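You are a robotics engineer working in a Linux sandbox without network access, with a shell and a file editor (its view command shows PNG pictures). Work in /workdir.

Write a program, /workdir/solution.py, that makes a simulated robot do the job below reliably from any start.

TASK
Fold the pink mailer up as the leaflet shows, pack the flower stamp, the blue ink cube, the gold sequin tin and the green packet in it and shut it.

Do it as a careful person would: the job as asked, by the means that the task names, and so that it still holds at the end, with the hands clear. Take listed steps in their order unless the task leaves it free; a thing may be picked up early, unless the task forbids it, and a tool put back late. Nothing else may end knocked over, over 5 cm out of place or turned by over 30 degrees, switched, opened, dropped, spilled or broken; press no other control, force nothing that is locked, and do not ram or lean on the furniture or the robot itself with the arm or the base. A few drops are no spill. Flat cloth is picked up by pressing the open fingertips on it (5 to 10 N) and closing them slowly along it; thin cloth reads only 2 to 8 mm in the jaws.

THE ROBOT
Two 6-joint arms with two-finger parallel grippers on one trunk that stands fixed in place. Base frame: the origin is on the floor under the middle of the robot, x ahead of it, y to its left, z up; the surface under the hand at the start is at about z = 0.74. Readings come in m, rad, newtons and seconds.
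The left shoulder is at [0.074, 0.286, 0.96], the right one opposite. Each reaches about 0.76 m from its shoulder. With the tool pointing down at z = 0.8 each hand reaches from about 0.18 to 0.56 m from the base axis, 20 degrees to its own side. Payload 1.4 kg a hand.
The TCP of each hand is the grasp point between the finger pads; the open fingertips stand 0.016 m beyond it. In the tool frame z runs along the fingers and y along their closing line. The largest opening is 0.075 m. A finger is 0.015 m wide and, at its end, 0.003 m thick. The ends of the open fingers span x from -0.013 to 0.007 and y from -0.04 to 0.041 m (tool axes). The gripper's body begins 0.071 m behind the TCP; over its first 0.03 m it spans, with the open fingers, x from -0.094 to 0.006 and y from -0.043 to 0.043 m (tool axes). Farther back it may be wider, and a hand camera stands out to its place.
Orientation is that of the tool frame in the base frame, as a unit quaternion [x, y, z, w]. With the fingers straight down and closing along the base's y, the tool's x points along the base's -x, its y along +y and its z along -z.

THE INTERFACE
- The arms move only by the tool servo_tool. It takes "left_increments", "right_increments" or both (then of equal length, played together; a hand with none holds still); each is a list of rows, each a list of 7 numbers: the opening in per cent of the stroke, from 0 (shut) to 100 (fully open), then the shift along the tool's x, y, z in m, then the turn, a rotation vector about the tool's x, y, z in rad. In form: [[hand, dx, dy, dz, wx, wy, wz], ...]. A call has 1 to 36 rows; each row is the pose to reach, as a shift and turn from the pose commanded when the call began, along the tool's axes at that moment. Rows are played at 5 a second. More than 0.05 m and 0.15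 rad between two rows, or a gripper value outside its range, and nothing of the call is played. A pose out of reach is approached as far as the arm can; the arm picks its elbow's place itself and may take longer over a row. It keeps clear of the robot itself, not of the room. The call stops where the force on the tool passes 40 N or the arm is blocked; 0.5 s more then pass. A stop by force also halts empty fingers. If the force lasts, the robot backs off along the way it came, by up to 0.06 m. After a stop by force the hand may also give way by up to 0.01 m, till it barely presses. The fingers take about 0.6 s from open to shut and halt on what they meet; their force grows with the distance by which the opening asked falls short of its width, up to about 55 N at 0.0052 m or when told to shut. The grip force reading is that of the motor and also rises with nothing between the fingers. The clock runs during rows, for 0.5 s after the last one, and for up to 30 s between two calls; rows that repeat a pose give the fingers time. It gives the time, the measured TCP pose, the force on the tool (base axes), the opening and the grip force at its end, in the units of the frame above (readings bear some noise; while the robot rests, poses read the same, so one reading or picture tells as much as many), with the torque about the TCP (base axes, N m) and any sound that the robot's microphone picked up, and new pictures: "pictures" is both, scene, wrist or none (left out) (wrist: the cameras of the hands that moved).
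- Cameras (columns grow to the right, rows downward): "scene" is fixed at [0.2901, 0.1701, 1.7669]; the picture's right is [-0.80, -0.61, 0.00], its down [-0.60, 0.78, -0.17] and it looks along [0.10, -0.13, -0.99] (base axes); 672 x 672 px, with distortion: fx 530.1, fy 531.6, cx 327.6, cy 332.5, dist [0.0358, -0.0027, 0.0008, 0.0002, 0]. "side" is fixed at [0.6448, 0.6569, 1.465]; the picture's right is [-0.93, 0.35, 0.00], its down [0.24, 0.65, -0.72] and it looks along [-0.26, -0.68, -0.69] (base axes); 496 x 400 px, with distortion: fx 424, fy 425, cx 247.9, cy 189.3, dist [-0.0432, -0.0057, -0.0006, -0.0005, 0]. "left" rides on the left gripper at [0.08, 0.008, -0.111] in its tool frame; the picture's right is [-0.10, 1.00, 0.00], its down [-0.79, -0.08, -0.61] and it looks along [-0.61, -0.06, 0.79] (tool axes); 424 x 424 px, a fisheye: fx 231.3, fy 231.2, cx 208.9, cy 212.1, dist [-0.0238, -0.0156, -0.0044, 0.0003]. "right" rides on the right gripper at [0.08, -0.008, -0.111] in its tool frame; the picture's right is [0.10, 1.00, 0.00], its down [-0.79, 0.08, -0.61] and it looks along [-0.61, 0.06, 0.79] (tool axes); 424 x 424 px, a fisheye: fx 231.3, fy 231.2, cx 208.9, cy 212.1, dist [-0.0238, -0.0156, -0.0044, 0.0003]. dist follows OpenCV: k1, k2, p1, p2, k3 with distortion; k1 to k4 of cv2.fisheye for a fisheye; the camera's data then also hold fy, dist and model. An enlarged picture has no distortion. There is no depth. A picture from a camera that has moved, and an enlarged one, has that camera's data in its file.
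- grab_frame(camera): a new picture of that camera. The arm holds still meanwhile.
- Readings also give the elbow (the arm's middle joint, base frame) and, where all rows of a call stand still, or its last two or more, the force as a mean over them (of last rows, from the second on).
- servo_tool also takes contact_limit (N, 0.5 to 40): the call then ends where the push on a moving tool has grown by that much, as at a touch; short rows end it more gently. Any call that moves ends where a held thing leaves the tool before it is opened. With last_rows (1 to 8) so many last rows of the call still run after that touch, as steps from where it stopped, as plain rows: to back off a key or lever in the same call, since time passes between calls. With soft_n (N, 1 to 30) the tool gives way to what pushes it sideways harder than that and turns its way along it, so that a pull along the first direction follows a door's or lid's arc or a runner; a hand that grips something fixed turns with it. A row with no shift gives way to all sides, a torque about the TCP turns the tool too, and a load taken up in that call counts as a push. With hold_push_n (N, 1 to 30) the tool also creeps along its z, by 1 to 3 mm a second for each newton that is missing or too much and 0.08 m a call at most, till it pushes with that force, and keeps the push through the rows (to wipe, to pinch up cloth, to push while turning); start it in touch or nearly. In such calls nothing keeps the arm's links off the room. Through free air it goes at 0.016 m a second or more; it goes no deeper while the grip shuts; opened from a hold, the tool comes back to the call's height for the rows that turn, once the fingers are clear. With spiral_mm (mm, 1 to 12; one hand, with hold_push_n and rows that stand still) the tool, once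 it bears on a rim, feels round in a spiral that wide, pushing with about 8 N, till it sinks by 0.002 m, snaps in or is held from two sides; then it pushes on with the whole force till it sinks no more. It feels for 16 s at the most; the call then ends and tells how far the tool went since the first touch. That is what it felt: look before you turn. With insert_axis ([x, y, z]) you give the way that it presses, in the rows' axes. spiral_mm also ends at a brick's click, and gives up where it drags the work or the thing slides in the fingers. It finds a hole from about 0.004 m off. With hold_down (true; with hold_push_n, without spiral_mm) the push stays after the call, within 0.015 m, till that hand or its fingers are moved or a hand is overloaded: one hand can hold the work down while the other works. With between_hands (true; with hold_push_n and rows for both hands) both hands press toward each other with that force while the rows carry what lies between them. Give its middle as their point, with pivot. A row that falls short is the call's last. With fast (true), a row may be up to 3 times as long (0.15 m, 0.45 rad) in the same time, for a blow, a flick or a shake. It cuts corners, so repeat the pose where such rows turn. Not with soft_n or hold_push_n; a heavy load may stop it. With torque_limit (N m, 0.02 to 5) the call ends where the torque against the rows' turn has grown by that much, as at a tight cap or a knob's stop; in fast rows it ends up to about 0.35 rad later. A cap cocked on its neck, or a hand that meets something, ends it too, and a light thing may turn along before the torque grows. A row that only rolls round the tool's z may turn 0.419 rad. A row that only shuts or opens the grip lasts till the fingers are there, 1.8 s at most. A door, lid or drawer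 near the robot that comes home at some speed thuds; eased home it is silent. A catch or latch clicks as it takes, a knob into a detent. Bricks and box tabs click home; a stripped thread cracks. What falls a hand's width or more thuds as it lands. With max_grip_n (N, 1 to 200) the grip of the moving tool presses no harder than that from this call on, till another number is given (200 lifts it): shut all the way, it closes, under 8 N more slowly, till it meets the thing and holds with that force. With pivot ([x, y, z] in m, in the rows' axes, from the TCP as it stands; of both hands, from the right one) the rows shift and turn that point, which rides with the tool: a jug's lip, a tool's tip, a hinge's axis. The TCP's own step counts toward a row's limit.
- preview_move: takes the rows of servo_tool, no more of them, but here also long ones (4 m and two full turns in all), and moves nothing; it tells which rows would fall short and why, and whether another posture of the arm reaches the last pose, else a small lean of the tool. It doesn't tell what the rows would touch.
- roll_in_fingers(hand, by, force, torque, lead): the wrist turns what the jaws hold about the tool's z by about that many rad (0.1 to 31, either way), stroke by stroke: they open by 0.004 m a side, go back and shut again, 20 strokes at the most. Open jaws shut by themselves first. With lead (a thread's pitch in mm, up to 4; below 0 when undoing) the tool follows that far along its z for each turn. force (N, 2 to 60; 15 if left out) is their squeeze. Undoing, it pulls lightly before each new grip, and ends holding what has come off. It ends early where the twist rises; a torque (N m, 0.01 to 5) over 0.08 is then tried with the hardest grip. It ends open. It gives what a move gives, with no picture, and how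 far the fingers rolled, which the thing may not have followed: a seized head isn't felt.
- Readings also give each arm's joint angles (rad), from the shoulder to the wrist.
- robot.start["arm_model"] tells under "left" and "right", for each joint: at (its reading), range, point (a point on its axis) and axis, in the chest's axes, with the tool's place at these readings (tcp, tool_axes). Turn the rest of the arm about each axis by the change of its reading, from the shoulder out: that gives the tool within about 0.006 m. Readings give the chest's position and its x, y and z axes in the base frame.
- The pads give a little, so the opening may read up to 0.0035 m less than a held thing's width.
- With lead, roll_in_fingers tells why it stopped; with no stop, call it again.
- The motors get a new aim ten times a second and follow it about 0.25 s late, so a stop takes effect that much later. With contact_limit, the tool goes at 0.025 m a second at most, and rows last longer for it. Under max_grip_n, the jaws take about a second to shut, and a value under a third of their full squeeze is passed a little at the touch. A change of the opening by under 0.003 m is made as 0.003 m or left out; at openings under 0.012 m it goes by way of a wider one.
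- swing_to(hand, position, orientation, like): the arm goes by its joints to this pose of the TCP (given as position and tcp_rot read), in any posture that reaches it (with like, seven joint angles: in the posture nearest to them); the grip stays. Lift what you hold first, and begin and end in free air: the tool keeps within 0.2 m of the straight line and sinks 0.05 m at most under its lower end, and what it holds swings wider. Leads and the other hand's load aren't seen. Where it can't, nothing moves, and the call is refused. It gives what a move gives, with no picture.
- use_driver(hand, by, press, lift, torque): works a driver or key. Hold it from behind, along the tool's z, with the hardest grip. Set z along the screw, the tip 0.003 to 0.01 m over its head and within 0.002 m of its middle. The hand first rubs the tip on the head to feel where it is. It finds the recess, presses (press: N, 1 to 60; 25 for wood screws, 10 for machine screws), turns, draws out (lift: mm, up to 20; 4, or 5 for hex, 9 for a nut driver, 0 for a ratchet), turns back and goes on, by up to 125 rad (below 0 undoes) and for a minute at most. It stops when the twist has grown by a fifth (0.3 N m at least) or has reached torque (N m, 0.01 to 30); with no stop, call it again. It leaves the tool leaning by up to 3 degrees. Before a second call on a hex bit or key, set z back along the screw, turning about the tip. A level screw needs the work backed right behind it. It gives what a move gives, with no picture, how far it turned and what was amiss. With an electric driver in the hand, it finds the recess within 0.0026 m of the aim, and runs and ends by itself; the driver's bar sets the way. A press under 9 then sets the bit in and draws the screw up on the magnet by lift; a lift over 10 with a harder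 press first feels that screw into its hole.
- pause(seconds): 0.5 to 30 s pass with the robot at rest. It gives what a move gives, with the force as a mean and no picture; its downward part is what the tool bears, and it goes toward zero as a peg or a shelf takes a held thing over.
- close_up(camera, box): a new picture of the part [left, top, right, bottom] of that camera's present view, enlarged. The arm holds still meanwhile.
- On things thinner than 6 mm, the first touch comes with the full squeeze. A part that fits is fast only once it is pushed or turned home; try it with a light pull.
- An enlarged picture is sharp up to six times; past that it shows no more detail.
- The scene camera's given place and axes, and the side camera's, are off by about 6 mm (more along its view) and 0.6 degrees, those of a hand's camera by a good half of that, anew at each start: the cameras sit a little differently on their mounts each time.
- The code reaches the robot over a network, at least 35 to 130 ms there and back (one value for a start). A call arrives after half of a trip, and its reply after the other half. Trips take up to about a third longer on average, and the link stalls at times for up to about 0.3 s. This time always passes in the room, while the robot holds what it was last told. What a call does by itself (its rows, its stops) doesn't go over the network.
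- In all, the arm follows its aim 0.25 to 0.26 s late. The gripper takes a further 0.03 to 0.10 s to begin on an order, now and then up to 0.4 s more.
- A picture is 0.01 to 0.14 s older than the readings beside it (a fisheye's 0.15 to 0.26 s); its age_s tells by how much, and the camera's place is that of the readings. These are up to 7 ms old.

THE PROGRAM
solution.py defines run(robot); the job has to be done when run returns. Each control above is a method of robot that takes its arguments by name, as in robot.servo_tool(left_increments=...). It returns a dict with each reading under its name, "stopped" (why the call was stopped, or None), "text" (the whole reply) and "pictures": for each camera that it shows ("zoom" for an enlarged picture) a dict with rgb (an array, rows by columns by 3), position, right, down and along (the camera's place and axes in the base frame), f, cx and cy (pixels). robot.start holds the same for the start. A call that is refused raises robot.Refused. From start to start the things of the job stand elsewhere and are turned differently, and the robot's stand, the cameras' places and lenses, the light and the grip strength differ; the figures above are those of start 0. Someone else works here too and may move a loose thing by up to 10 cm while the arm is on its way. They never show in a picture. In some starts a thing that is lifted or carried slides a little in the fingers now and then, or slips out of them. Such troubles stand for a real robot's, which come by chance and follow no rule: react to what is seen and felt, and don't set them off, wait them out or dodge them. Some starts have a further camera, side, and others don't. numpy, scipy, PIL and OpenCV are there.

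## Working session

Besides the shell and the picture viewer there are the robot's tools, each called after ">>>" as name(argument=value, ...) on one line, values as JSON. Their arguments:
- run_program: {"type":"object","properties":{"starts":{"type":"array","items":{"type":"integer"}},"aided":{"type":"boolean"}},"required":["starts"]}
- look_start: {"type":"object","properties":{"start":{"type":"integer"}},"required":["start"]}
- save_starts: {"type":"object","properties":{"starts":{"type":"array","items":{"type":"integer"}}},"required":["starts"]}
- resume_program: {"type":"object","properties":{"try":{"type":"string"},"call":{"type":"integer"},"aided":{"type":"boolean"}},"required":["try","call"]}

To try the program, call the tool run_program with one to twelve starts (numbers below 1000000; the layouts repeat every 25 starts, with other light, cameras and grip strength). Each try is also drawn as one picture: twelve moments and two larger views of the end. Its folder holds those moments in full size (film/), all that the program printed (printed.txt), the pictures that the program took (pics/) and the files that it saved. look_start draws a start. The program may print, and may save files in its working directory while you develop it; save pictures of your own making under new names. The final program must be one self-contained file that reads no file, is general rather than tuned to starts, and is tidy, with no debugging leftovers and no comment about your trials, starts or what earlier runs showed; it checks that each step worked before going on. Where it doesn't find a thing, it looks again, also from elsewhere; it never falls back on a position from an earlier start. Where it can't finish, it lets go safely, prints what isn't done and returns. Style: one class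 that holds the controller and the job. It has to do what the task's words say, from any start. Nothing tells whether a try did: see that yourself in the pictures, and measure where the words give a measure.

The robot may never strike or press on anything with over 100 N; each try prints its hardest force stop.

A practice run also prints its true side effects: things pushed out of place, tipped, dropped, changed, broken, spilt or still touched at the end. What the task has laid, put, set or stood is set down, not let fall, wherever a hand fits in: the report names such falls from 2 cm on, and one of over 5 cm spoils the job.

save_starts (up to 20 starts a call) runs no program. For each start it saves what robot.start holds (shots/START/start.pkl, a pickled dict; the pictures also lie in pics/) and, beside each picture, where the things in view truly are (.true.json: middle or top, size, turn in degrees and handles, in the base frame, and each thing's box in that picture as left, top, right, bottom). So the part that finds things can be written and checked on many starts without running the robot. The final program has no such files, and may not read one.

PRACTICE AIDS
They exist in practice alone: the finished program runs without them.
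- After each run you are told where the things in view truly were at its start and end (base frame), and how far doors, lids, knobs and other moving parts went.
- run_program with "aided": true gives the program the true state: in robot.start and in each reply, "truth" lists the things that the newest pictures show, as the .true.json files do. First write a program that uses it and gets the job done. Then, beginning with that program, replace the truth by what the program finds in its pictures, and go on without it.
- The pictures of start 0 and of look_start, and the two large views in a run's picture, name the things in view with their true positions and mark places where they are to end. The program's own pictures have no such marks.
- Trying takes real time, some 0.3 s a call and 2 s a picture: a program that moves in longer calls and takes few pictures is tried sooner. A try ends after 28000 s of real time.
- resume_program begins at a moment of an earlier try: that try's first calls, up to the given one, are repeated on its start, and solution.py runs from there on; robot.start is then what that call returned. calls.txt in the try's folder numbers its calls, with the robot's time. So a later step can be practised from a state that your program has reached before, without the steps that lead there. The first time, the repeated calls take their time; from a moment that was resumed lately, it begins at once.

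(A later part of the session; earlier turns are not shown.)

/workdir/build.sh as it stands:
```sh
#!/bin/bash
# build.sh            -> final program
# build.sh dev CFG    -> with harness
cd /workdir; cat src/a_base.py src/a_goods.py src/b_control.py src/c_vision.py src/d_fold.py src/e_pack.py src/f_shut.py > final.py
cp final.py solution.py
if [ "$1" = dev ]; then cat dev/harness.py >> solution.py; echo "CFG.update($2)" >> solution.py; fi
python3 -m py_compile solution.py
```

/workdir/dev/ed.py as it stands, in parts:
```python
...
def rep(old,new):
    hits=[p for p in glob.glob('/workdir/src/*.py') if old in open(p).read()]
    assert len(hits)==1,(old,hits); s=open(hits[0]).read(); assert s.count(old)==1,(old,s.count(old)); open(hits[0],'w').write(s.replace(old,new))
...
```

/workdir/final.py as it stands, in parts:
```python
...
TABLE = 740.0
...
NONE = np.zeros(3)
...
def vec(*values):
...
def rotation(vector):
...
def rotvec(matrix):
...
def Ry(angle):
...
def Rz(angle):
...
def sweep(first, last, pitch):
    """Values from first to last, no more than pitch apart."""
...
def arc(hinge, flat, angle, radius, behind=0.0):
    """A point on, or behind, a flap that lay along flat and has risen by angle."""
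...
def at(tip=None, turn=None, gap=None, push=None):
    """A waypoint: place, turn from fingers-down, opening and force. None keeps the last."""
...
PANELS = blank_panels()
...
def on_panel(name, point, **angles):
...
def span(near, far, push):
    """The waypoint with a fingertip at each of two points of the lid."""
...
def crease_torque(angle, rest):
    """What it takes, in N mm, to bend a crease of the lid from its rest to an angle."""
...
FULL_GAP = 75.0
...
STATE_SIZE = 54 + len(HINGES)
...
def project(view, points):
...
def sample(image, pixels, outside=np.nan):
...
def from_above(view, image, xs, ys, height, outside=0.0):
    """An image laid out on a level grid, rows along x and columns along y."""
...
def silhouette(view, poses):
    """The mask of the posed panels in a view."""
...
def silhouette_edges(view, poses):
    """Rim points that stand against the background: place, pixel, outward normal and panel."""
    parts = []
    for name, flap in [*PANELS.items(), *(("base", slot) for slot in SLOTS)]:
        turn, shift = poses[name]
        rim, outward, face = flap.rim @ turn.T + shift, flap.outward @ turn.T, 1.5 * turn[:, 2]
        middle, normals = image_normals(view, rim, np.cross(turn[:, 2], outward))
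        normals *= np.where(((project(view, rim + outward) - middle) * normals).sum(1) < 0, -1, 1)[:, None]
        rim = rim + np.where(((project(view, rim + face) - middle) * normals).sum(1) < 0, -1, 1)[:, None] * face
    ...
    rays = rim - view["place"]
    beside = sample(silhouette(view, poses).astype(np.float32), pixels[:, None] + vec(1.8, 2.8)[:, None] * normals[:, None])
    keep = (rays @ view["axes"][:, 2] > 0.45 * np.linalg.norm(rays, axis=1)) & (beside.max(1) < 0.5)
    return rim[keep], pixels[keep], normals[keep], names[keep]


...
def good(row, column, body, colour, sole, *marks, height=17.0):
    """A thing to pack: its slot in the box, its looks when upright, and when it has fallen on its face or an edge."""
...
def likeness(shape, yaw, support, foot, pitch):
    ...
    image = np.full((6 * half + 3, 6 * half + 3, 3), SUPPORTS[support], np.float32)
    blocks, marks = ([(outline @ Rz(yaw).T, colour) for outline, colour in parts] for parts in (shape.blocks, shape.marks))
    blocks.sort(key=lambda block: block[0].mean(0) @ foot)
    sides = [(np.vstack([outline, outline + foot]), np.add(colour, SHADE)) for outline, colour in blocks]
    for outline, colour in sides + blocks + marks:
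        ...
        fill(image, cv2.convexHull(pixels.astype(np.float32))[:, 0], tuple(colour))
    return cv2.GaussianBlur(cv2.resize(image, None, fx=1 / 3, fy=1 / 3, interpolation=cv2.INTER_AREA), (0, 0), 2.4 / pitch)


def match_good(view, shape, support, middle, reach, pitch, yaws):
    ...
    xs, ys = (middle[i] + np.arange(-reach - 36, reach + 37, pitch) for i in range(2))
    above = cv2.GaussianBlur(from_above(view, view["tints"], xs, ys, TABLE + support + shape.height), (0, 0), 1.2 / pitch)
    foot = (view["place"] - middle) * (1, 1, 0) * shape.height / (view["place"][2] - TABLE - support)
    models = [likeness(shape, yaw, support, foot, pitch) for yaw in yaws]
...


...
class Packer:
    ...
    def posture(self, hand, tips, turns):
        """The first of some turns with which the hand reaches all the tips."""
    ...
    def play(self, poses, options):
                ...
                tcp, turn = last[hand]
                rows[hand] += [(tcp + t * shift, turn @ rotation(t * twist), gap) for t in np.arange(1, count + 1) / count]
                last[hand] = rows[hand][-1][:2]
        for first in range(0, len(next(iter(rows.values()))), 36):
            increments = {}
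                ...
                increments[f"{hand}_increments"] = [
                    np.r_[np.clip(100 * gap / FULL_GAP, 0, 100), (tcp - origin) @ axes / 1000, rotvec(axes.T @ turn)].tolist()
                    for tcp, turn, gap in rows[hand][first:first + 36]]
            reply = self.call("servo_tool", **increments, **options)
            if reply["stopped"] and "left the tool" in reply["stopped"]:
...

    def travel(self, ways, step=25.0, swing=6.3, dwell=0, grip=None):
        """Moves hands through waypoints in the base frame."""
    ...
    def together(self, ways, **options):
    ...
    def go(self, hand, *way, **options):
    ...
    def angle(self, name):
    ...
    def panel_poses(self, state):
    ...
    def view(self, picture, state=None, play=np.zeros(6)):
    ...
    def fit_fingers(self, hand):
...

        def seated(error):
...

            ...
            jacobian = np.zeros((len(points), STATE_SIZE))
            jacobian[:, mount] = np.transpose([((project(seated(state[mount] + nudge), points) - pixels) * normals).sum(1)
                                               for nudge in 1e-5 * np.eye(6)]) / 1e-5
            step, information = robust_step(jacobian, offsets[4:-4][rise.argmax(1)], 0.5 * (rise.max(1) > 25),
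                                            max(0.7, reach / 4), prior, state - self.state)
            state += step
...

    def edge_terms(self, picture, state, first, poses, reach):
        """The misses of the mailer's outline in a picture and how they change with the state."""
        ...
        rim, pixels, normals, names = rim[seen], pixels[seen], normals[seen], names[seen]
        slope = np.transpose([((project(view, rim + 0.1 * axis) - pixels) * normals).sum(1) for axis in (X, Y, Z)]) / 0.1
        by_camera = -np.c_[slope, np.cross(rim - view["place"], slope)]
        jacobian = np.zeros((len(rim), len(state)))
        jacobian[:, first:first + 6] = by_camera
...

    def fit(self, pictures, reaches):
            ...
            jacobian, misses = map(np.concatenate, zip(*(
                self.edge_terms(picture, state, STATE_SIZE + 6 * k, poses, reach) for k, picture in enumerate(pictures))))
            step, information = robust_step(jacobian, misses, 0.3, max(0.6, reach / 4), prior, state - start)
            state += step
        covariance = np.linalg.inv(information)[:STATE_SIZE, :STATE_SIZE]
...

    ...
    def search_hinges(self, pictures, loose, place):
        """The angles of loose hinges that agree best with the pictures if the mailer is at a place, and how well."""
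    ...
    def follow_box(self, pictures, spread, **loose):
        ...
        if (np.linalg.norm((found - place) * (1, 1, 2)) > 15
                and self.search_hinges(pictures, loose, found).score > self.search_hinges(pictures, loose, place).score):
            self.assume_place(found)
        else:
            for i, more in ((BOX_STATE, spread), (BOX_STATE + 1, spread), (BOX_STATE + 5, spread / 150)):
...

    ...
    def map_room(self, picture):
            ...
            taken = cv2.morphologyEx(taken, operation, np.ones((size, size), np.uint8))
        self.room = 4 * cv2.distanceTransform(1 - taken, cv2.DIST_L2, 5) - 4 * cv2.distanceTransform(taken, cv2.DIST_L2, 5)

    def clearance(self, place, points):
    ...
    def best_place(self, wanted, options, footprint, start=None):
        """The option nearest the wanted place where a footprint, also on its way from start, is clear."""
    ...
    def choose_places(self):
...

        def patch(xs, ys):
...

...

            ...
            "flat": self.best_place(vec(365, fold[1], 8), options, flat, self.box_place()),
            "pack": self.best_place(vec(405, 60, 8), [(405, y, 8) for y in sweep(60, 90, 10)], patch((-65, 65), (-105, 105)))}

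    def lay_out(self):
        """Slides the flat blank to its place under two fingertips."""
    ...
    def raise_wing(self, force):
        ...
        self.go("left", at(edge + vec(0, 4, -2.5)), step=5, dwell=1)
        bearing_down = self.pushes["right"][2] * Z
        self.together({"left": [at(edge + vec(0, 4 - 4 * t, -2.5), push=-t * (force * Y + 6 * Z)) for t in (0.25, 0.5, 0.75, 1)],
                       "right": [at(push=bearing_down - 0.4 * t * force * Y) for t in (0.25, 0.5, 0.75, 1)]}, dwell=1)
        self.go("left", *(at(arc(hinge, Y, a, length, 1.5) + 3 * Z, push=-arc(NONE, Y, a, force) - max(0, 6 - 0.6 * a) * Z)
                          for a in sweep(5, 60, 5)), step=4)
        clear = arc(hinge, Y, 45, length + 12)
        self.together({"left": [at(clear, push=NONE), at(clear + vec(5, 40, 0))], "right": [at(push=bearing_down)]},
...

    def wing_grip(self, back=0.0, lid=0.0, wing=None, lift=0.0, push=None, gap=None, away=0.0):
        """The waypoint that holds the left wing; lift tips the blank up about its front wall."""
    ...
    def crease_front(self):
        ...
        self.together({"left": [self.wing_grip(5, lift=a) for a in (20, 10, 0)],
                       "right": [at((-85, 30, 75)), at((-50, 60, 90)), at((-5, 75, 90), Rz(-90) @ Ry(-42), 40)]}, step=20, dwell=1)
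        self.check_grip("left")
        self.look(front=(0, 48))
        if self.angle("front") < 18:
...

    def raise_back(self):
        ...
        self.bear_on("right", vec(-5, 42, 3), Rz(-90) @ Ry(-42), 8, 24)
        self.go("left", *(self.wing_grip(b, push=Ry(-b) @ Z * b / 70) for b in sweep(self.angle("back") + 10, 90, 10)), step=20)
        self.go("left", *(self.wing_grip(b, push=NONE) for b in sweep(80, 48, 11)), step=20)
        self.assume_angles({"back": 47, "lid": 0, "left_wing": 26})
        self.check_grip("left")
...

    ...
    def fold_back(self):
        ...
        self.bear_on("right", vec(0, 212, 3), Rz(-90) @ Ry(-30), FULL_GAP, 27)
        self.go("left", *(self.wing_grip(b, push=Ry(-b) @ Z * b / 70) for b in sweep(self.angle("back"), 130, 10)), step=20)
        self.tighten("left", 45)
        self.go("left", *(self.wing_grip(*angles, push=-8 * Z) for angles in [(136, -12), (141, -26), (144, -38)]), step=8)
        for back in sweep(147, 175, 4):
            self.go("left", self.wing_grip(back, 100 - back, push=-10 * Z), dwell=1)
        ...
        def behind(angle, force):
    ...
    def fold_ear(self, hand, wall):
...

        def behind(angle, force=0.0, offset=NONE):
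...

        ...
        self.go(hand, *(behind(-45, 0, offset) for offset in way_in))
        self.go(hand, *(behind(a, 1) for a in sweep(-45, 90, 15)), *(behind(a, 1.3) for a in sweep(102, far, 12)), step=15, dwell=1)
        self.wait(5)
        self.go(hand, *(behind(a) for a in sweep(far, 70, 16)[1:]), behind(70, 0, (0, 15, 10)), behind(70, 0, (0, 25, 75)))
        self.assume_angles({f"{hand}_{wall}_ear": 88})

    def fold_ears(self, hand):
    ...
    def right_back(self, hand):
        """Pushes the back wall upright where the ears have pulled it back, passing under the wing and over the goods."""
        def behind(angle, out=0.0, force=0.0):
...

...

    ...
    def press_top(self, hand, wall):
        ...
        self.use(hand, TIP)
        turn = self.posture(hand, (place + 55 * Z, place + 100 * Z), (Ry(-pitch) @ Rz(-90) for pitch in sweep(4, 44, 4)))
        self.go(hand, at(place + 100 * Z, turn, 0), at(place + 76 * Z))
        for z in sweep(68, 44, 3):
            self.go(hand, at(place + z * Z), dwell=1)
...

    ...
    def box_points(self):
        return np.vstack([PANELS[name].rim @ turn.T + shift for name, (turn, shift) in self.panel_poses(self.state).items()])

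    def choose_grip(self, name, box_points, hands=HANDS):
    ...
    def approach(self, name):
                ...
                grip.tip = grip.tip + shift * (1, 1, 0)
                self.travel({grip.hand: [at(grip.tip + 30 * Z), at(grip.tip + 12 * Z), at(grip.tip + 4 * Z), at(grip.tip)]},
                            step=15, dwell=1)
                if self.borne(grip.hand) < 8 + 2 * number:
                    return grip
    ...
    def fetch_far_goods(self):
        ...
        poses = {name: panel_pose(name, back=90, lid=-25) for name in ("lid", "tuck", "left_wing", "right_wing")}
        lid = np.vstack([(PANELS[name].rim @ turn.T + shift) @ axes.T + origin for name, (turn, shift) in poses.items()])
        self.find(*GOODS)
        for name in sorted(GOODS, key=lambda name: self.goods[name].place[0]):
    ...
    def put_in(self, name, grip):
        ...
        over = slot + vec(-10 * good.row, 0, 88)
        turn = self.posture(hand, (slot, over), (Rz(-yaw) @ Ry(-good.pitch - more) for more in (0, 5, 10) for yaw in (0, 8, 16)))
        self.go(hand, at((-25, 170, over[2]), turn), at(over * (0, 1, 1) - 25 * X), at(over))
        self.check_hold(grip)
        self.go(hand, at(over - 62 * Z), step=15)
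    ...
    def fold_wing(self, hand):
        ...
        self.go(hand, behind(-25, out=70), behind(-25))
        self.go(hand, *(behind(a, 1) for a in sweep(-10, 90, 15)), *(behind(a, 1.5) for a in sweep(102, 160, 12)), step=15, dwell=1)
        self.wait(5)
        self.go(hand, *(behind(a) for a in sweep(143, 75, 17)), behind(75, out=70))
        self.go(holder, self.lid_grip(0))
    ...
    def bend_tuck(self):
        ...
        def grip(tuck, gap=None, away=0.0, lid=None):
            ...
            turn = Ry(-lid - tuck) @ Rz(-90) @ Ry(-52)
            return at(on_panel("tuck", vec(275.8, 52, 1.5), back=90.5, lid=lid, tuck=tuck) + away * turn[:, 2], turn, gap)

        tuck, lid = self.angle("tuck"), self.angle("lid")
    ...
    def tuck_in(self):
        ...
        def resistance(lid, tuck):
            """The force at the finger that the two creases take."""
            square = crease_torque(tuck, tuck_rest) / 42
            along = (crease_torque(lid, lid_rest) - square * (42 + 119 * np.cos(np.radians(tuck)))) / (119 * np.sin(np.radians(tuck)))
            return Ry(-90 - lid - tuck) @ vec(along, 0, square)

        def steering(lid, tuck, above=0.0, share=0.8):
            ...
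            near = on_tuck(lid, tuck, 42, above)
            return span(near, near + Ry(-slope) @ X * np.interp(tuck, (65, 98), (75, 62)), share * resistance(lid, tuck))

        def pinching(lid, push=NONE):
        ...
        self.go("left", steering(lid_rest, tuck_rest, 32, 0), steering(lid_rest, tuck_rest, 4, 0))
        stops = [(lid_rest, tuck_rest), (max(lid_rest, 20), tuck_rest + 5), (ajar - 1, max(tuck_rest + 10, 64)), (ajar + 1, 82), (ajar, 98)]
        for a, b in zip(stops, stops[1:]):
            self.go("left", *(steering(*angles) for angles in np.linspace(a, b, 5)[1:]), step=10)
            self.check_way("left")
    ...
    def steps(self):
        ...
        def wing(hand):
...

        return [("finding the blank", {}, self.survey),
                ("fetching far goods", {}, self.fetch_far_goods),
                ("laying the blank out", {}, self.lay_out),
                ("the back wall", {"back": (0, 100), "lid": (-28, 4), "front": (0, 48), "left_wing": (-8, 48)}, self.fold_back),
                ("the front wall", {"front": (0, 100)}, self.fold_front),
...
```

```bash
cd /workdir && cp final.py /tmp/final_before.py && cat dev/ed.py && cat > /tmp/tidy.py <<'E'
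import glob
files={f:open(f).read() for f in glob.glob('/workdir/src/*.py')}
def rep(old,new):
    hit=[f for f,s in files.items() if old in s]
    assert len(hit)==1 and files[hit[0]].count(old)==1,(old,hit)
    files[hit[0]]=files[hit[0]].replace(old,new)
rep('''    beside = sample(silhouette(view, poses).astype(np.float32), pixels[:, None] + vec(1.8, 2.8)[:, None] * normals[:, None])
''','''    beside = sample(silhouette(view, poses).astype(np.float32),
                    pixels[:, None] + vec(1.8, 2.8)[:, None] * normals[:, None])
''')
rep('''    blocks, marks = ([(outline @ Rz(yaw).T, colour) for outline, colour in parts] for parts in (shape.blocks, shape.marks))
''','''    blocks, marks = ([(outline @ Rz(yaw).T, colour) for outline, colour in parts]
                     for parts in (shape.blocks, shape.marks))
''')
rep('''    return cv2.GaussianBlur(cv2.resize(image, None, fx=1 / 3, fy=1 / 3, interpolation=cv2.INTER_AREA), (0, 0), 2.4 / pitch)
''','''    image = cv2.resize(image, None, fx=1 / 3, fy=1 / 3, interpolation=cv2.INTER_AREA)
    return cv2.GaussianBlur(image, (0, 0), 2.4 / pitch)
''')
rep('''    above = cv2.GaussianBlur(from_above(view, view["tints"], xs, ys, TABLE + support + shape.height), (0, 0), 1.2 / pitch)
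''','''    above = from_above(view, view["tints"], xs, ys, TABLE + support + shape.height)
    above = cv2.GaussianBlur(above, (0, 0), 1.2 / pitch)
''')
rep('''                rows[hand] += [(tcp + t * shift, turn @ rotation(t * twist), gap) for t in np.arange(1, count + 1) / count]
''','''                rows[hand] += [(tcp + t * shift, turn @ rotation(t * twist), gap)
                               for t in np.arange(1, count + 1) / count]
''')
rep('''                    np.r_[np.clip(100 * gap / FULL_GAP, 0, 100), (tcp - origin) @ axes / 1000, rotvec(axes.T @ turn)].tolist()
''','''                    np.r_[np.clip(100 * gap / FULL_GAP, 0, 100), (tcp - origin) @ axes / 1000,
                          rotvec(axes.T @ turn)].tolist()
''')
rep('''            jacobian[:, mount] = np.transpose([((project(seated(state[mount] + nudge), points) - pixels) * normals).sum(1)
                                               for nudge in 1e-5 * np.eye(6)]) / 1e-5
''','''            jacobian[:, mount] = np.transpose([
                ((project(seated(state[mount] + nudge), points) - pixels) * normals).sum(1)
                for nudge in 1e-5 * np.eye(6)]) / 1e-5
''')
rep('''        slope = np.transpose([((project(view, rim + 0.1 * axis) - pixels) * normals).sum(1) for axis in (X, Y, Z)]) / 0.1
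''','''        slope = np.transpose([((project(view, rim + 0.1 * axis) - pixels) * normals).sum(1)
                              for axis in (X, Y, Z)]) / 0.1
''')
rep('''                self.edge_terms(picture, state, STATE_SIZE + 6 * k, poses, reach) for k, picture in enumerate(pictures))))
''','''                self.edge_terms(picture, state, STATE_SIZE + 6 * k, poses, reach)
                for k, picture in enumerate(pictures))))
''')
rep('''                and self.search_hinges(pictures, loose, found).score > self.search_hinges(pictures, loose, place).score):
''','''                and self.search_hinges(pictures, loose, found).score
                > self.search_hinges(pictures, loose, place).score):
''')
rep('''        self.room = 4 * cv2.distanceTransform(1 - taken, cv2.DIST_L2, 5) - 4 * cv2.distanceTransform(taken, cv2.DIST_L2, 5)
''','''        outside, inside = (cv2.distanceTransform(mask, cv2.DIST_L2, 5) for mask in (1 - taken, taken))
        self.room = 4 * outside - 4 * inside
''')
rep('''            "pack": self.best_place(vec(405, 60, 8), [(405, y, 8) for y in sweep(60, 90, 10)], patch((-65, 65), (-105, 105)))}
''','''            "pack": self.best_place(vec(405, 60, 8), [(405, y, 8) for y in sweep(60, 90, 10)],
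                                    patch((-65, 65), (-105, 105)))}
''')
rep('''        bearing_down = self.pushes["right"][2] * Z
        self.together({"left": [at(edge + vec(0, 4 - 4 * t, -2.5), push=-t * (force * Y + 6 * Z)) for t in (0.25, 0.5, 0.75, 1)],
                       "right": [at(push=bearing_down - 0.4 * t * force * Y) for t in (0.25, 0.5, 0.75, 1)]}, dwell=1)
        self.go("left", *(at(arc(hinge, Y, a, length, 1.5) + 3 * Z, push=-arc(NONE, Y, a, force) - max(0, 6 - 0.6 * a) * Z)
                          for a in sweep(5, 60, 5)), step=4)
''','''        bearing_down, ramp = self.pushes["right"][2] * Z, (0.25, 0.5, 0.75, 1)
        self.together({"left": [at(edge + vec(0, 4 - 4 * t, -2.5), push=-t * (force * Y + 6 * Z)) for t in ramp],
                       "right": [at(push=bearing_down - 0.4 * t * force * Y) for t in ramp]}, dwell=1)
        self.go("left", *(at(arc(hinge, Y, a, length, 1.5) + 3 * Z,
                             push=-arc(NONE, Y, a, force) - max(0, 6 - 0.6 * a) * Z) for a in sweep(5, 60, 5)), step=4)
''')
rep('''at((-5, 75, 90), Rz(-90) @ Ry(-42), 40)]}, step=20, dwell=1)
''','''at((-5, 75, 90), Rz(-90) @ Ry(-42), 40)]},
                      step=20, dwell=1)
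''')
rep('''        self.go("left", *(self.wing_grip(b, push=Ry(-b) @ Z * b / 70) for b in sweep(self.angle("back") + 10, 90, 10)), step=20)
''','''        self.go("left", *(self.wing_grip(b, push=Ry(-b) @ Z * b / 70)
                          for b in sweep(self.angle("back") + 10, 90, 10)), step=20)
''')
rep('''        self.go("left", *(self.wing_grip(b, push=Ry(-b) @ Z * b / 70) for b in sweep(self.angle("back"), 130, 10)), step=20)
''','''        self.go("left", *(self.wing_grip(b, push=Ry(-b) @ Z * b / 70)
                          for b in sweep(self.angle("back"), 130, 10)), step=20)
''')
rep('''        self.go("left", *(self.wing_grip(*angles, push=-8 * Z) for angles in [(136, -12), (141, -26), (144, -38)]), step=8)
''','''        way = [(136, -12), (141, -26), (144, -38)]
        self.go("left", *(self.wing_grip(*angles, push=-8 * Z) for angles in way), step=8)
''')
rep('''*(behind(a, 1.3) for a in sweep(102, far, 12)), step=15, dwell=1)
''','''*(behind(a, 1.3) for a in sweep(102, far, 12)),
                step=15, dwell=1)
''')
rep('''        self.go(hand, *(behind(a) for a in sweep(far, 70, 16)[1:]), behind(70, 0, (0, 15, 10)), behind(70, 0, (0, 25, 75)))
''','''        self.go(hand, *(behind(a) for a in sweep(far, 70, 16)[1:]),
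                behind(70, 0, (0, 15, 10)), behind(70, 0, (0, 25, 75)))
''')
rep('''"""Pushes the back wall upright where the ears have pulled it back, passing under the wing and over the goods."""''','''"""Pushes the back wall upright where the ears have pulled it back; the hand passes under the wing."""''')
rep('''        turn = self.posture(hand, (place + 55 * Z, place + 100 * Z), (Ry(-pitch) @ Rz(-90) for pitch in sweep(4, 44, 4)))
''','''        turn = self.posture(hand, (place + 55 * Z, place + 100 * Z),
                            (Ry(-pitch) @ Rz(-90) for pitch in sweep(4, 44, 4)))
''')
rep('''        return np.vstack([PANELS[name].rim @ turn.T + shift for name, (turn, shift) in self.panel_poses(self.state).items()])
''','''        poses = self.panel_poses(self.state)
        return np.vstack([PANELS[name].rim @ turn.T + shift for name, (turn, shift) in poses.items()])
''')
rep('''                self.travel({grip.hand: [at(grip.tip + 30 * Z), at(grip.tip + 12 * Z), at(grip.tip + 4 * Z), at(grip.tip)]},
                            step=15, dwell=1)
''','''                self.travel({grip.hand: [at(grip.tip + height * Z) for height in (30, 12, 4, 0)]}, step=15, dwell=1)
''')
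rep('''        lid = np.vstack([(PANELS[name].rim @ turn.T + shift) @ axes.T + origin for name, (turn, shift) in poses.items()])
''','''        lid = np.vstack([PANELS[name].rim @ turn.T + shift for name, (turn, shift) in poses.items()]) @ axes.T + origin
''')
rep('''        turn = self.posture(hand, (slot, over), (Rz(-yaw) @ Ry(-good.pitch - more) for more in (0, 5, 10) for yaw in (0, 8, 16)))
''','''        turn = self.posture(hand, (slot, over),
                            (Rz(-yaw) @ Ry(-good.pitch - more) for more in (0, 5, 10) for yaw in (0, 8, 16)))
''')
rep('''*(behind(a, 1.5) for a in sweep(102, 160, 12)), step=15, dwell=1)
''','''*(behind(a, 1.5) for a in sweep(102, 160, 12)),
                step=15, dwell=1)
''')
rep('''            return at(on_panel("tuck", vec(275.8, 52, 1.5), back=90.5, lid=lid, tuck=tuck) + away * turn[:, 2], turn, gap)
''','''            corner = on_panel("tuck", vec(275.8, 52, 1.5), back=90.5, lid=lid, tuck=tuck)
            return at(corner + away * turn[:, 2], turn, gap)
''')
rep('''            square = crease_torque(tuck, tuck_rest) / 42
            along = (crease_torque(lid, lid_rest) - square * (42 + 119 * np.cos(np.radians(tuck)))) / (119 * np.sin(np.radians(tuck)))
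''','''            square, bend = crease_torque(tuck, tuck_rest) / 42, np.radians(tuck)
            along = (crease_torque(lid, lid_rest) - square * (42 + 119 * np.cos(bend))) / (119 * np.sin(bend))
''')
rep('''            return span(near, near + Ry(-slope) @ X * np.interp(tuck, (65, 98), (75, 62)), share * resistance(lid, tuck))
''','''            far = near + Ry(-slope) @ X * np.interp(tuck, (65, 98), (75, 62))
            return span(near, far, share * resistance(lid, tuck))
''')
rep('''(ajar - 1, max(tuck_rest + 10, 64)), (ajar + 1, 82), (ajar, 98)]
''','''(ajar - 1, max(tuck_rest + 10, 64)),
                 (ajar + 1, 82), (ajar, 98)]
''')
rep('''        return [("finding the blank", {}, self.survey),''','''        blank = {"back": (0, 100), "lid": (-28, 4), "front": (0, 48), "left_wing": (-8, 48)}
        return [("finding the blank", {}, self.survey),''')
rep('''("the back wall", {"back": (0, 100), "lid": (-28, 4), "front": (0, 48), "left_wing": (-8, 48)}, self.fold_back),''','''("the back wall", blank, self.fold_back),''')
for f,s in files.items(): open(f,'w').write(s)
E
python3 /tmp/tidy.py && ./build.sh && awk 'length>120' final.py | wc -l && diff <(python3 -c "import ast;print(ast.unparse(ast.parse(open('/tmp/final_before.py').read())))") <(python3 -c "import ast;print(ast.unparse(ast.parse(open('final.py').read())))") | cut -c1-220
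```

```text
import glob
def rep(old,new):
    hits=[p for p in glob.glob('/workdir/src/*.py') if old in open(p).read()]
    assert len(hits)==1,(old,hits); s=open(hits[0]).read(); assert s.count(old)==1,(old,s.count(old)); open(hits[0],'w').write(s.replace(old,new))
def between(a,b,new):
    hits=[p for p in glob.glob('/workdir/src/*.py') if a in open(p).read()]
    assert len(hits)==1,(a,hits); s=open(hits[0]).read(); i=s.index(a); j=s.index(b,i) if b else len(s); open(hits[0],'w').write(s[:i]+new+s[j:])
0
332c332,333
<     return cv2.GaussianBlur(cv2.resize(image, None, fx=1 / 3, fy=1 / 3, interpolation=cv2.INTER_AREA), (0, 0), 2.4 / pitch)
---
>     image = cv2.resize(image, None, fx=1 / 3, fy=1 / 3, interpolation=cv2.INTER_AREA)
>     return cv2.GaussianBlur(image, (0, 0), 2.4 / pitch)
337c338,339
<     above = cv2.GaussianBlur(from_above(view, view['tints'], xs, ys, TABLE + support + shape.height), (0, 0), 1.2 / pitch)
---
>     above = from_above(view, view['tints'], xs, ys, TABLE + support + shape.height)
>     above = cv2.GaussianBlur(above, (0, 0), 1.2 / pitch)
779c781,782
<         self.room = 4 * cv2.distanceTransform(1 - taken, cv2.DIST_L2, 5) - 4 * cv2.distanceTransform(taken, cv2.DIST_L2, 5)
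---
>         outside, inside = (cv2.distanceTransform(mask, cv2.DIST_L2, 5) for mask in (1 - taken, taken))
>         self.room = 4 * outside - 4 * inside
968,969c971,972
<         bearing_down = self.pushes['right'][2] * Z
<         self.together({'left': [at(edge + vec(0, 4 - 4 * t, -2.5), push=-t * (force * Y + 6 * Z)) for t in (0.25, 0.5, 0.75, 1)], 'right': [at(push=bearing_down - 0.4 * t * force * Y) for t in (0.25, 0.5, 0.75, 1)]}, d
---
>         bearing_down, ramp = (self.pushes['right'][2] * Z, (0.25, 0.5, 0.75, 1))
>         self.together({'left': [at(edge + vec(0, 4 - 4 * t, -2.5), push=-t * (force * Y + 6 * Z)) for t in ramp], 'right': [at(push=bearing_down - 0.4 * t * force * Y) for t in ramp]}, dwell=1)
1058c1061,1062
<         self.go('left', *(self.wing_grip(*angles, push=-8 * Z) for angles in [(136, -12), (141, -26), (144, -38)]), step=8)
---
>         way = [(136, -12), (141, -26), (144, -38)]
>         self.go('left', *(self.wing_grip(*angles, push=-8 * Z) for angles in way), step=8)
1163c1167
<         """Pushes the back wall upright where the ears have pulled it back, passing under the wing and over the goods."""
---
>         """Pushes the back wall upright where the ears have pulled it back; the hand passes under the wing."""
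1356c1360,1361
<         return np.vstack([PANELS[name].rim @ turn.T + shift for name, (turn, shift) in self.panel_poses(self.state).items()])
---
>         poses = self.panel_poses(self.state)
>         return np.vstack([PANELS[name].rim @ turn.T + shift for name, (turn, shift) in poses.items()])
1410c1415
<                 self.travel({grip.hand: [at(grip.tip + 30 * Z), at(grip.tip + 12 * Z), at(grip.tip + 4 * Z), at(grip.tip)]}, step=15, dwell=1)
---
>                 self.travel({grip.hand: [at(grip.tip + height * Z) for height in (30, 12, 4, 0)]}, step=15, dwell=1)
1473c1478
<         lid = np.vstack([(PANELS[name].rim @ turn.T + shift) @ axes.T + origin for name, (turn, shift) in poses.items()])
---
>         lid = np.vstack([PANELS[name].rim @ turn.T + shift for name, (turn, shift) in poses.items()]) @ axes.T + origin
1570c1575,1576
<             return at(on_panel('tuck', vec(275.8, 52, 1.5), back=90.5, lid=lid, tuck=tuck) + away * turn[:, 2], turn, gap)
---
>             corner = on_panel('tuck', vec(275.8, 52, 1.5), back=90.5, lid=lid, tuck=tuck)
>             return at(corner + away * turn[:, 2], turn, gap)
1588,1589c1594,1595
<             square = crease_torque(tuck, tuck_rest) / 42
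<             along = (crease_torque(lid, lid_rest) - square * (42 + 119 * np.cos(np.radians(tuck)))) / (119 * np.sin(np.radians(tuck)))
---
>             square, bend = (crease_torque(tuck, tuck_rest) / 42, np.radians(tuck))
>             along = (crease_torque(lid, lid_rest) - square * (42 + 119 * np.cos(bend))) / (119 * np.sin(bend))
1595c1601,1602
<             return span(near, near + Ry(-slope) @ X * np.interp(tuck, (65, 98), (75, 62)), share * resistance(lid, tuck))
---
>             far = near + Ry(-slope) @ X * np.interp(tuck, (65, 98), (75, 62))
>             return span(near, far, share * resistance(lid, tuck))
1655c1662,1663
<         return [('finding the blank', {}, self.survey), ('fetching far goods', {}, self.fetch_far_goods), ('laying the blank out', {}, self.lay_out), ('the back wall', {'back': (0, 100), 'lid': (-28, 4), 'front': (0, 4
---
>         blank = {'back': (0, 100), 'lid': (-28, 4), 'front': (0, 48), 'left_wing': (-8, 48)}
>         return [('finding the blank', {}, self.survey), ('fetching far goods', {}, self.fetch_far_goods), ('laying the blank out', {}, self.lay_out), ('the back wall', blank, self.fold_back), ('the front wall', {'front
```

```bash
cd /workdir && cp -r src src_135 && ./build.sh && cmp final.py solution.py && wc -l solution.py
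```

```text
1912 solution.py
```

>>> run_program(starts=[5001,5004,5007,5009,5012,5014,5015,5017,5019,5020,5022,5023])

```text
start 5001: the program ran to its end; ended at 801 s after 518 calls; force stops 0; side effects: none; picture: runs/135_start5001/film.png
truly, at the start (base frame, m): pink mailer middle [0.326, 0.139, 0.741], turned -107.0 degrees; flower stamp middle [0.449, -0.343, 0.757], turned 68.0 degrees; pink mailer inside top [0.33, 0.138, 0.743], turned -107.0 degrees; blue ink cube middle [0.385, -0.309, 0.757], turned 54.0 degrees; gold sequin tin middle [0.32, -0.274, 0.757], turned 62.0 degrees; green packet middle [0.255, -0.239, 0.757], turned 66.0 degrees; pink mailer right outer wall middle [0.287, 0.015, 0.741], turned to 0.0 degrees (shut 90.0, open 0.0); pink mailer right wall top middle [0.277, -0.018, 0.741], turned to 0.0 degrees (shut 90.0, open 0.0); swap goods board middle [0.352, -0.291, 0.744], turned 62.0 degrees; pink mailer right inner wall middle [0.267, -0.051, 0.741], turned to 0.0 degrees (shut 90.0, open 0.0); pink mailer right front ear middle [0.202, 0.049, 0.741], turned to -0.0 degrees (shut 90.0, open 0.0); pink mailer right back ear middle [0.377, -0.005, 0.741], turned to 0.0 degrees (shut 90.0, open 0.0); pink mailer front wall middle [0.237, 0.167, 0.741], turned to 0.0 degrees (shut 90.0, open 0.0); pink mailer back wall middle [0.415, 0.111, 0.741], turned to -0.0 degrees (shut 90.0, open 0.0); pink mailer right lid wing middle [0.47, -0.021, 0.741], turned to 0.0 degrees (shut 90.0, open 0.0); pink mailer lid middle [0.502, 0.084, 0.741], turned to -0.0 degrees (shut 90.0, open 0.0)
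truly, at the end (base frame, m): pink mailer middle [0.418, 0.074, 0.741], turned -83.0 degrees; flower stamp middle [0.449, 0.111, 0.751], turned 97.0 degrees; pink mailer inside top [0.422, 0.075, 0.743], turned -83.0 degrees; blue ink cube middle [0.463, 0.048, 0.751], turned 97.0 degrees; gold sequin tin middle [0.388, 0.104, 0.751], turned 58.0 degrees; green packet middle [0.402, 0.037, 0.751], turned 7.0 degrees; pink mailer right wall top middle [0.43, -0.02, 0.805], turned to 87.8 degrees (shut 90.0, open 0.0); pink mailer left wall top middle [0.407, 0.169, 0.805], turned to 90.2 degrees (shut 90.0, open 0.0); pink mailer right outer wall middle [0.43, -0.024, 0.773], turned to 89.6 degrees (shut 90.0, open 0.0); pink mailer right front ear middle [0.396, -0.024, 0.772], turned to 89.5 degrees (shut 90.0, open 0.0); pink mailer left outer wall middle [0.406, 0.172, 0.773], turned to 89.6 degrees (shut 90.0, open 0.0); pink mailer right inner wall middle [0.429, -0.017, 0.774], turned to 91.5 degrees (shut 90.0, open 0.0); pink mailer right lid wing middle [0.429, -0.012, 0.779], turned to 90.1 degrees (shut 90.0, open 0.0); pink mailer left inner wall middle [0.407, 0.165, 0.773], turned to 89.1 degrees (shut 90.0, open 0.0); pink mailer left lid wing middle [0.409, 0.16, 0.779], turned to 90.7 degrees (shut 90.0, open 0.0); pink mailer left front ear middle [0.373, 0.164, 0.772], turned to 89.5 degrees (shut 90.0, open 0.0)
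truly, parts that move: pink mailer right outer wall turns from 90 (shut) to 0 (open) degrees: 0 at the start, -13.2 to 90.4 on the way, 89.6 at the end; pink mailer right wall top turns from 90 (shut) to 0 (open) degrees: 0 at the start, -0.4 to 99.2 on the way, 87.8 at the end; pink mailer right inner wall turns from 90 (shut) to 0 (open) degrees: 0 at the start, 0 to 111.3 on the way, 91.5 at the end; pink mailer right front ear turns from 90 (shut) to 0 (open) degrees: -0 at the start, -61.9 to 153.3 on the way, 89.5 at the end; pink mailer right back ear turns from 90 (shut) to 0 (open) degrees: 0 at the start, -68.4 to 147.9 on the way, 89.6 at the end; pink mailer front wall turns from 90 (shut) to 0 (open) degrees: 0 at the start, 0 to 155.9 on the way, 89.4 at the end; pink mailer back wall turns from 90 (shut) to 0 (open) degrees: -0 at the start, -0.1 to 92.2 on the way, 91.1 at the end; pink mailer right lid wing turns from 90 (shut) to 0 (open) degrees: 0 at the start, 0 to 155 on the way, 90.1 at the end
The mailer is folded, packed and shut.

start 5004: the program ran to its end; ended at 832 s after 510 calls; force stops 0; side effects: none; picture: runs/135_start5004/film.png
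truly, at the start (base frame, m): pink mailer middle [0.417, 0.217, 0.741], turned -103.0 degrees; flower stamp middle [0.313, -0.145, 0.757], turned -92.0 degrees; pink mailer inside top [0.421, 0.216, 0.743], turned -103.0 degrees; blue ink cube middle [0.385, -0.155, 0.757], turned -106.0 degrees; gold sequin tin middle [0.458, -0.165, 0.757], turned -98.0 degrees; green packet middle [0.531, -0.175, 0.757], turned -94.0 degrees; pink mailer right front ear middle [0.301, 0.118, 0.741], turned to -0.0 degrees (shut 90.0, open 0.0); pink mailer right outer wall middle [0.389, 0.09, 0.741], turned to 0.0 degrees (shut 90.0, open 0.0); pink mailer right wall top middle [0.382, 0.056, 0.741], turned to 0.0 degrees (shut 90.0, open 0.0); pink mailer right inner wall middle [0.374, 0.023, 0.741], turned to 0.0 degrees (shut 90.0, open 0.0); pink mailer front wall middle [0.327, 0.237, 0.741], turned to 0.0 degrees (shut 90.0, open 0.0); swap goods board middle [0.422, -0.16, 0.744], turned -98.0 degrees; pink mailer right back ear middle [0.48, 0.078, 0.741], turned to 0.0 degrees (shut 90.0, open 0.0); pink mailer back wall middle [0.508, 0.197, 0.741], turned to -0.0 degrees (shut 90.0, open 0.0); pink mailer left front ear middle [0.354, 0.357, 0.741], turned to -0.0 degrees (shut 90.0, open 0.0); pink mailer left outer wall middle [0.446, 0.344, 0.741], turned to 0.0 degrees (shut 90.0, open 0.0)
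truly, at the end (base frame, m): pink mailer middle [0.422, 0.071, 0.741], turned -84.0 degrees; flower stamp middle [0.444, 0.109, 0.751], turned -174.0 degrees; pink mailer inside top [0.426, 0.072, 0.743], turned -84.0 degrees; blue ink cube middle [0.463, 0.042, 0.751], turned -85.0 degrees; gold sequin tin middle [0.389, 0.102, 0.751], turned -111.0 degrees; green packet middle [0.392, 0.034, 0.751], turned -84.0 degrees; pink mailer left wall top middle [0.412, 0.166, 0.805], turned to 90.4 degrees (shut 90.0, open 0.0); pink mailer left outer wall middle [0.412, 0.169, 0.773], turned to 89.6 degrees (shut 90.0, open 0.0); pink mailer right wall top middle [0.431, -0.023, 0.805], turned to 88.1 degrees (shut 90.0, open 0.0); pink mailer left front ear middle [0.378, 0.163, 0.772], turned to 89.5 degrees (shut 90.0, open 0.0); pink mailer left lid wing middle [0.413, 0.158, 0.779], turned to 90.1 degrees (shut 90.0, open 0.0); pink mailer left inner wall middle [0.412, 0.162, 0.773], turned to 89.0 degrees (shut 90.0, open 0.0); swap goods board middle [0.422, -0.16, 0.744], turned -98.0 degrees; pink mailer left back ear middle [0.445, 0.169, 0.771], turned to 89.5 degrees (shut 90.0, open 0.0); pink mailer right outer wall middle [0.432, -0.027, 0.773], turned to 89.6 degrees (shut 90.0, open 0.0); pink mailer right lid wing middle [0.431, -0.016, 0.779], turned to 89.1 degrees (shut 90.0, open 0.0)
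truly, parts that move: pink mailer right front ear turns from 90 (shut) to 0 (open) degrees: -0 at the start, -61.2 to 154.4 on the way, 89.5 at the end; pink mailer right outer wall turns from 90 (shut) to 0 (open) degrees: 0 at the start, -15.7 to 90.4 on the way, 89.6 at the end; pink mailer right wall top turns from 90 (shut) to 0 (open) degrees: 0 at the start, -0.3 to 99.5 on the way, 88.1 at the end; pink mailer right inner wall turns from 90 (shut) to 0 (open) degrees: 0 at the start, 0 to 108.9 on the way, 91.2 at the end; pink mailer front wall turns from 90 (shut) to 0 (open) degrees: 0 at the start, 0 to 155.7 on the way, 89.5 at the end; pink mailer right back ear turns from 90 (shut) to 0 (open) degrees: 0 at the start, -64.5 to 147 on the way, 89.5 at the end; pink mailer back wall turns from 90 (shut) to 0 (open) degrees: -0 at the start, -0.1 to 92.2 on the way, 89.3 at the end; pink mailer left front ear turns from 90 (shut) to 0 (open) degrees: -0 at the start, -61.2 to 158.8 on the way, 89.5 at the end
The mailer is folded, packed and shut.

start 5007: the program ran to its end; ended at 812 s after 515 calls; force stops 0; side effects: none; picture: runs/135_start5007/film.png
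truly, at the start (base frame, m): pink mailer middle [0.342, 0.081, 0.741], turned -82.0 degrees; flower stamp middle [0.481, -0.457, 0.757], turned 6.0 degrees; pink mailer inside top [0.345, 0.082, 0.743], turned -82.0 degrees; blue ink cube middle [0.48, -0.384, 0.757], turned -8.0 degrees; gold sequin tin middle [0.48, -0.31, 0.757], turned 0.0 degrees; green packet middle [0.479, -0.237, 0.757], turned 4.0 degrees; pink mailer front wall middle [0.25, 0.068, 0.741], turned to 0.0 degrees (shut 90.0, open 0.0); pink mailer right front ear middle [0.269, -0.053, 0.741], turned to -0.0 degrees (shut 90.0, open 0.0); pink mailer right outer wall middle [0.36, -0.047, 0.741], turned to 0.0 degrees (shut 90.0, open 0.0); pink mailer right wall top middle [0.365, -0.082, 0.741], turned to 0.0 degrees (shut 90.0, open 0.0); pink mailer left front ear middle [0.233, 0.189, 0.741], turned to -0.0 degrees (shut 90.0, open 0.0); pink mailer back wall middle [0.434, 0.095, 0.741], turned to -0.0 degrees (shut 90.0, open 0.0); pink mailer right inner wall middle [0.37, -0.116, 0.741], turned to 0.0 degrees (shut 90.0, open 0.0); pink mailer left outer wall middle [0.323, 0.21, 0.741], turned to 0.0 degrees (shut 90.0, open 0.0); pink mailer right back ear middle [0.45, -0.027, 0.741], turned to 0.0 degrees (shut 90.0, open 0.0); pink mailer left wall top middle [0.318, 0.244, 0.741], turned to 0.0 degrees (shut 90.0, open 0.0)
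truly, at the end (base frame, m): pink mailer middle [0.413, 0.073, 0.741], turned -83.0 degrees; flower stamp middle [0.439, 0.109, 0.751], turned 7.0 degrees; pink mailer inside top [0.417, 0.073, 0.743], turned -83.0 degrees; blue ink cube middle [0.457, 0.043, 0.751], turned 6.0 degrees; gold sequin tin middle [0.383, 0.102, 0.751], turned 7.0 degrees; green packet middle [0.396, 0.036, 0.751], turned 6.0 degrees; pink mailer left wall top middle [0.403, 0.167, 0.804], turned to 91.2 degrees (shut 90.0, open 0.0); pink mailer right wall top middle [0.424, -0.022, 0.805], turned to 89.0 degrees (shut 90.0, open 0.0); pink mailer left outer wall middle [0.402, 0.17, 0.773], turned to 89.6 degrees (shut 90.0, open 0.0); pink mailer left lid wing middle [0.404, 0.159, 0.779], turned to 90.5 degrees (shut 90.0, open 0.0); pink mailer left inner wall middle [0.403, 0.163, 0.773], turned to 88.1 degrees (shut 90.0, open 0.0); pink mailer left front ear middle [0.368, 0.163, 0.772], turned to 89.5 degrees (shut 90.0, open 0.0); pink mailer left back ear middle [0.436, 0.171, 0.771], turned to 89.6 degrees (shut 90.0, open 0.0); pink mailer right outer wall middle [0.425, -0.025, 0.773], turned to 89.6 degrees (shut 90.0, open 0.0); pink mailer right front ear middle [0.39, -0.026, 0.772], turned to 89.5 degrees (shut 90.0, open 0.0); pink mailer right lid wing middle [0.424, -0.014, 0.779], turned to 89.4 degrees (shut 90.0, open 0.0)
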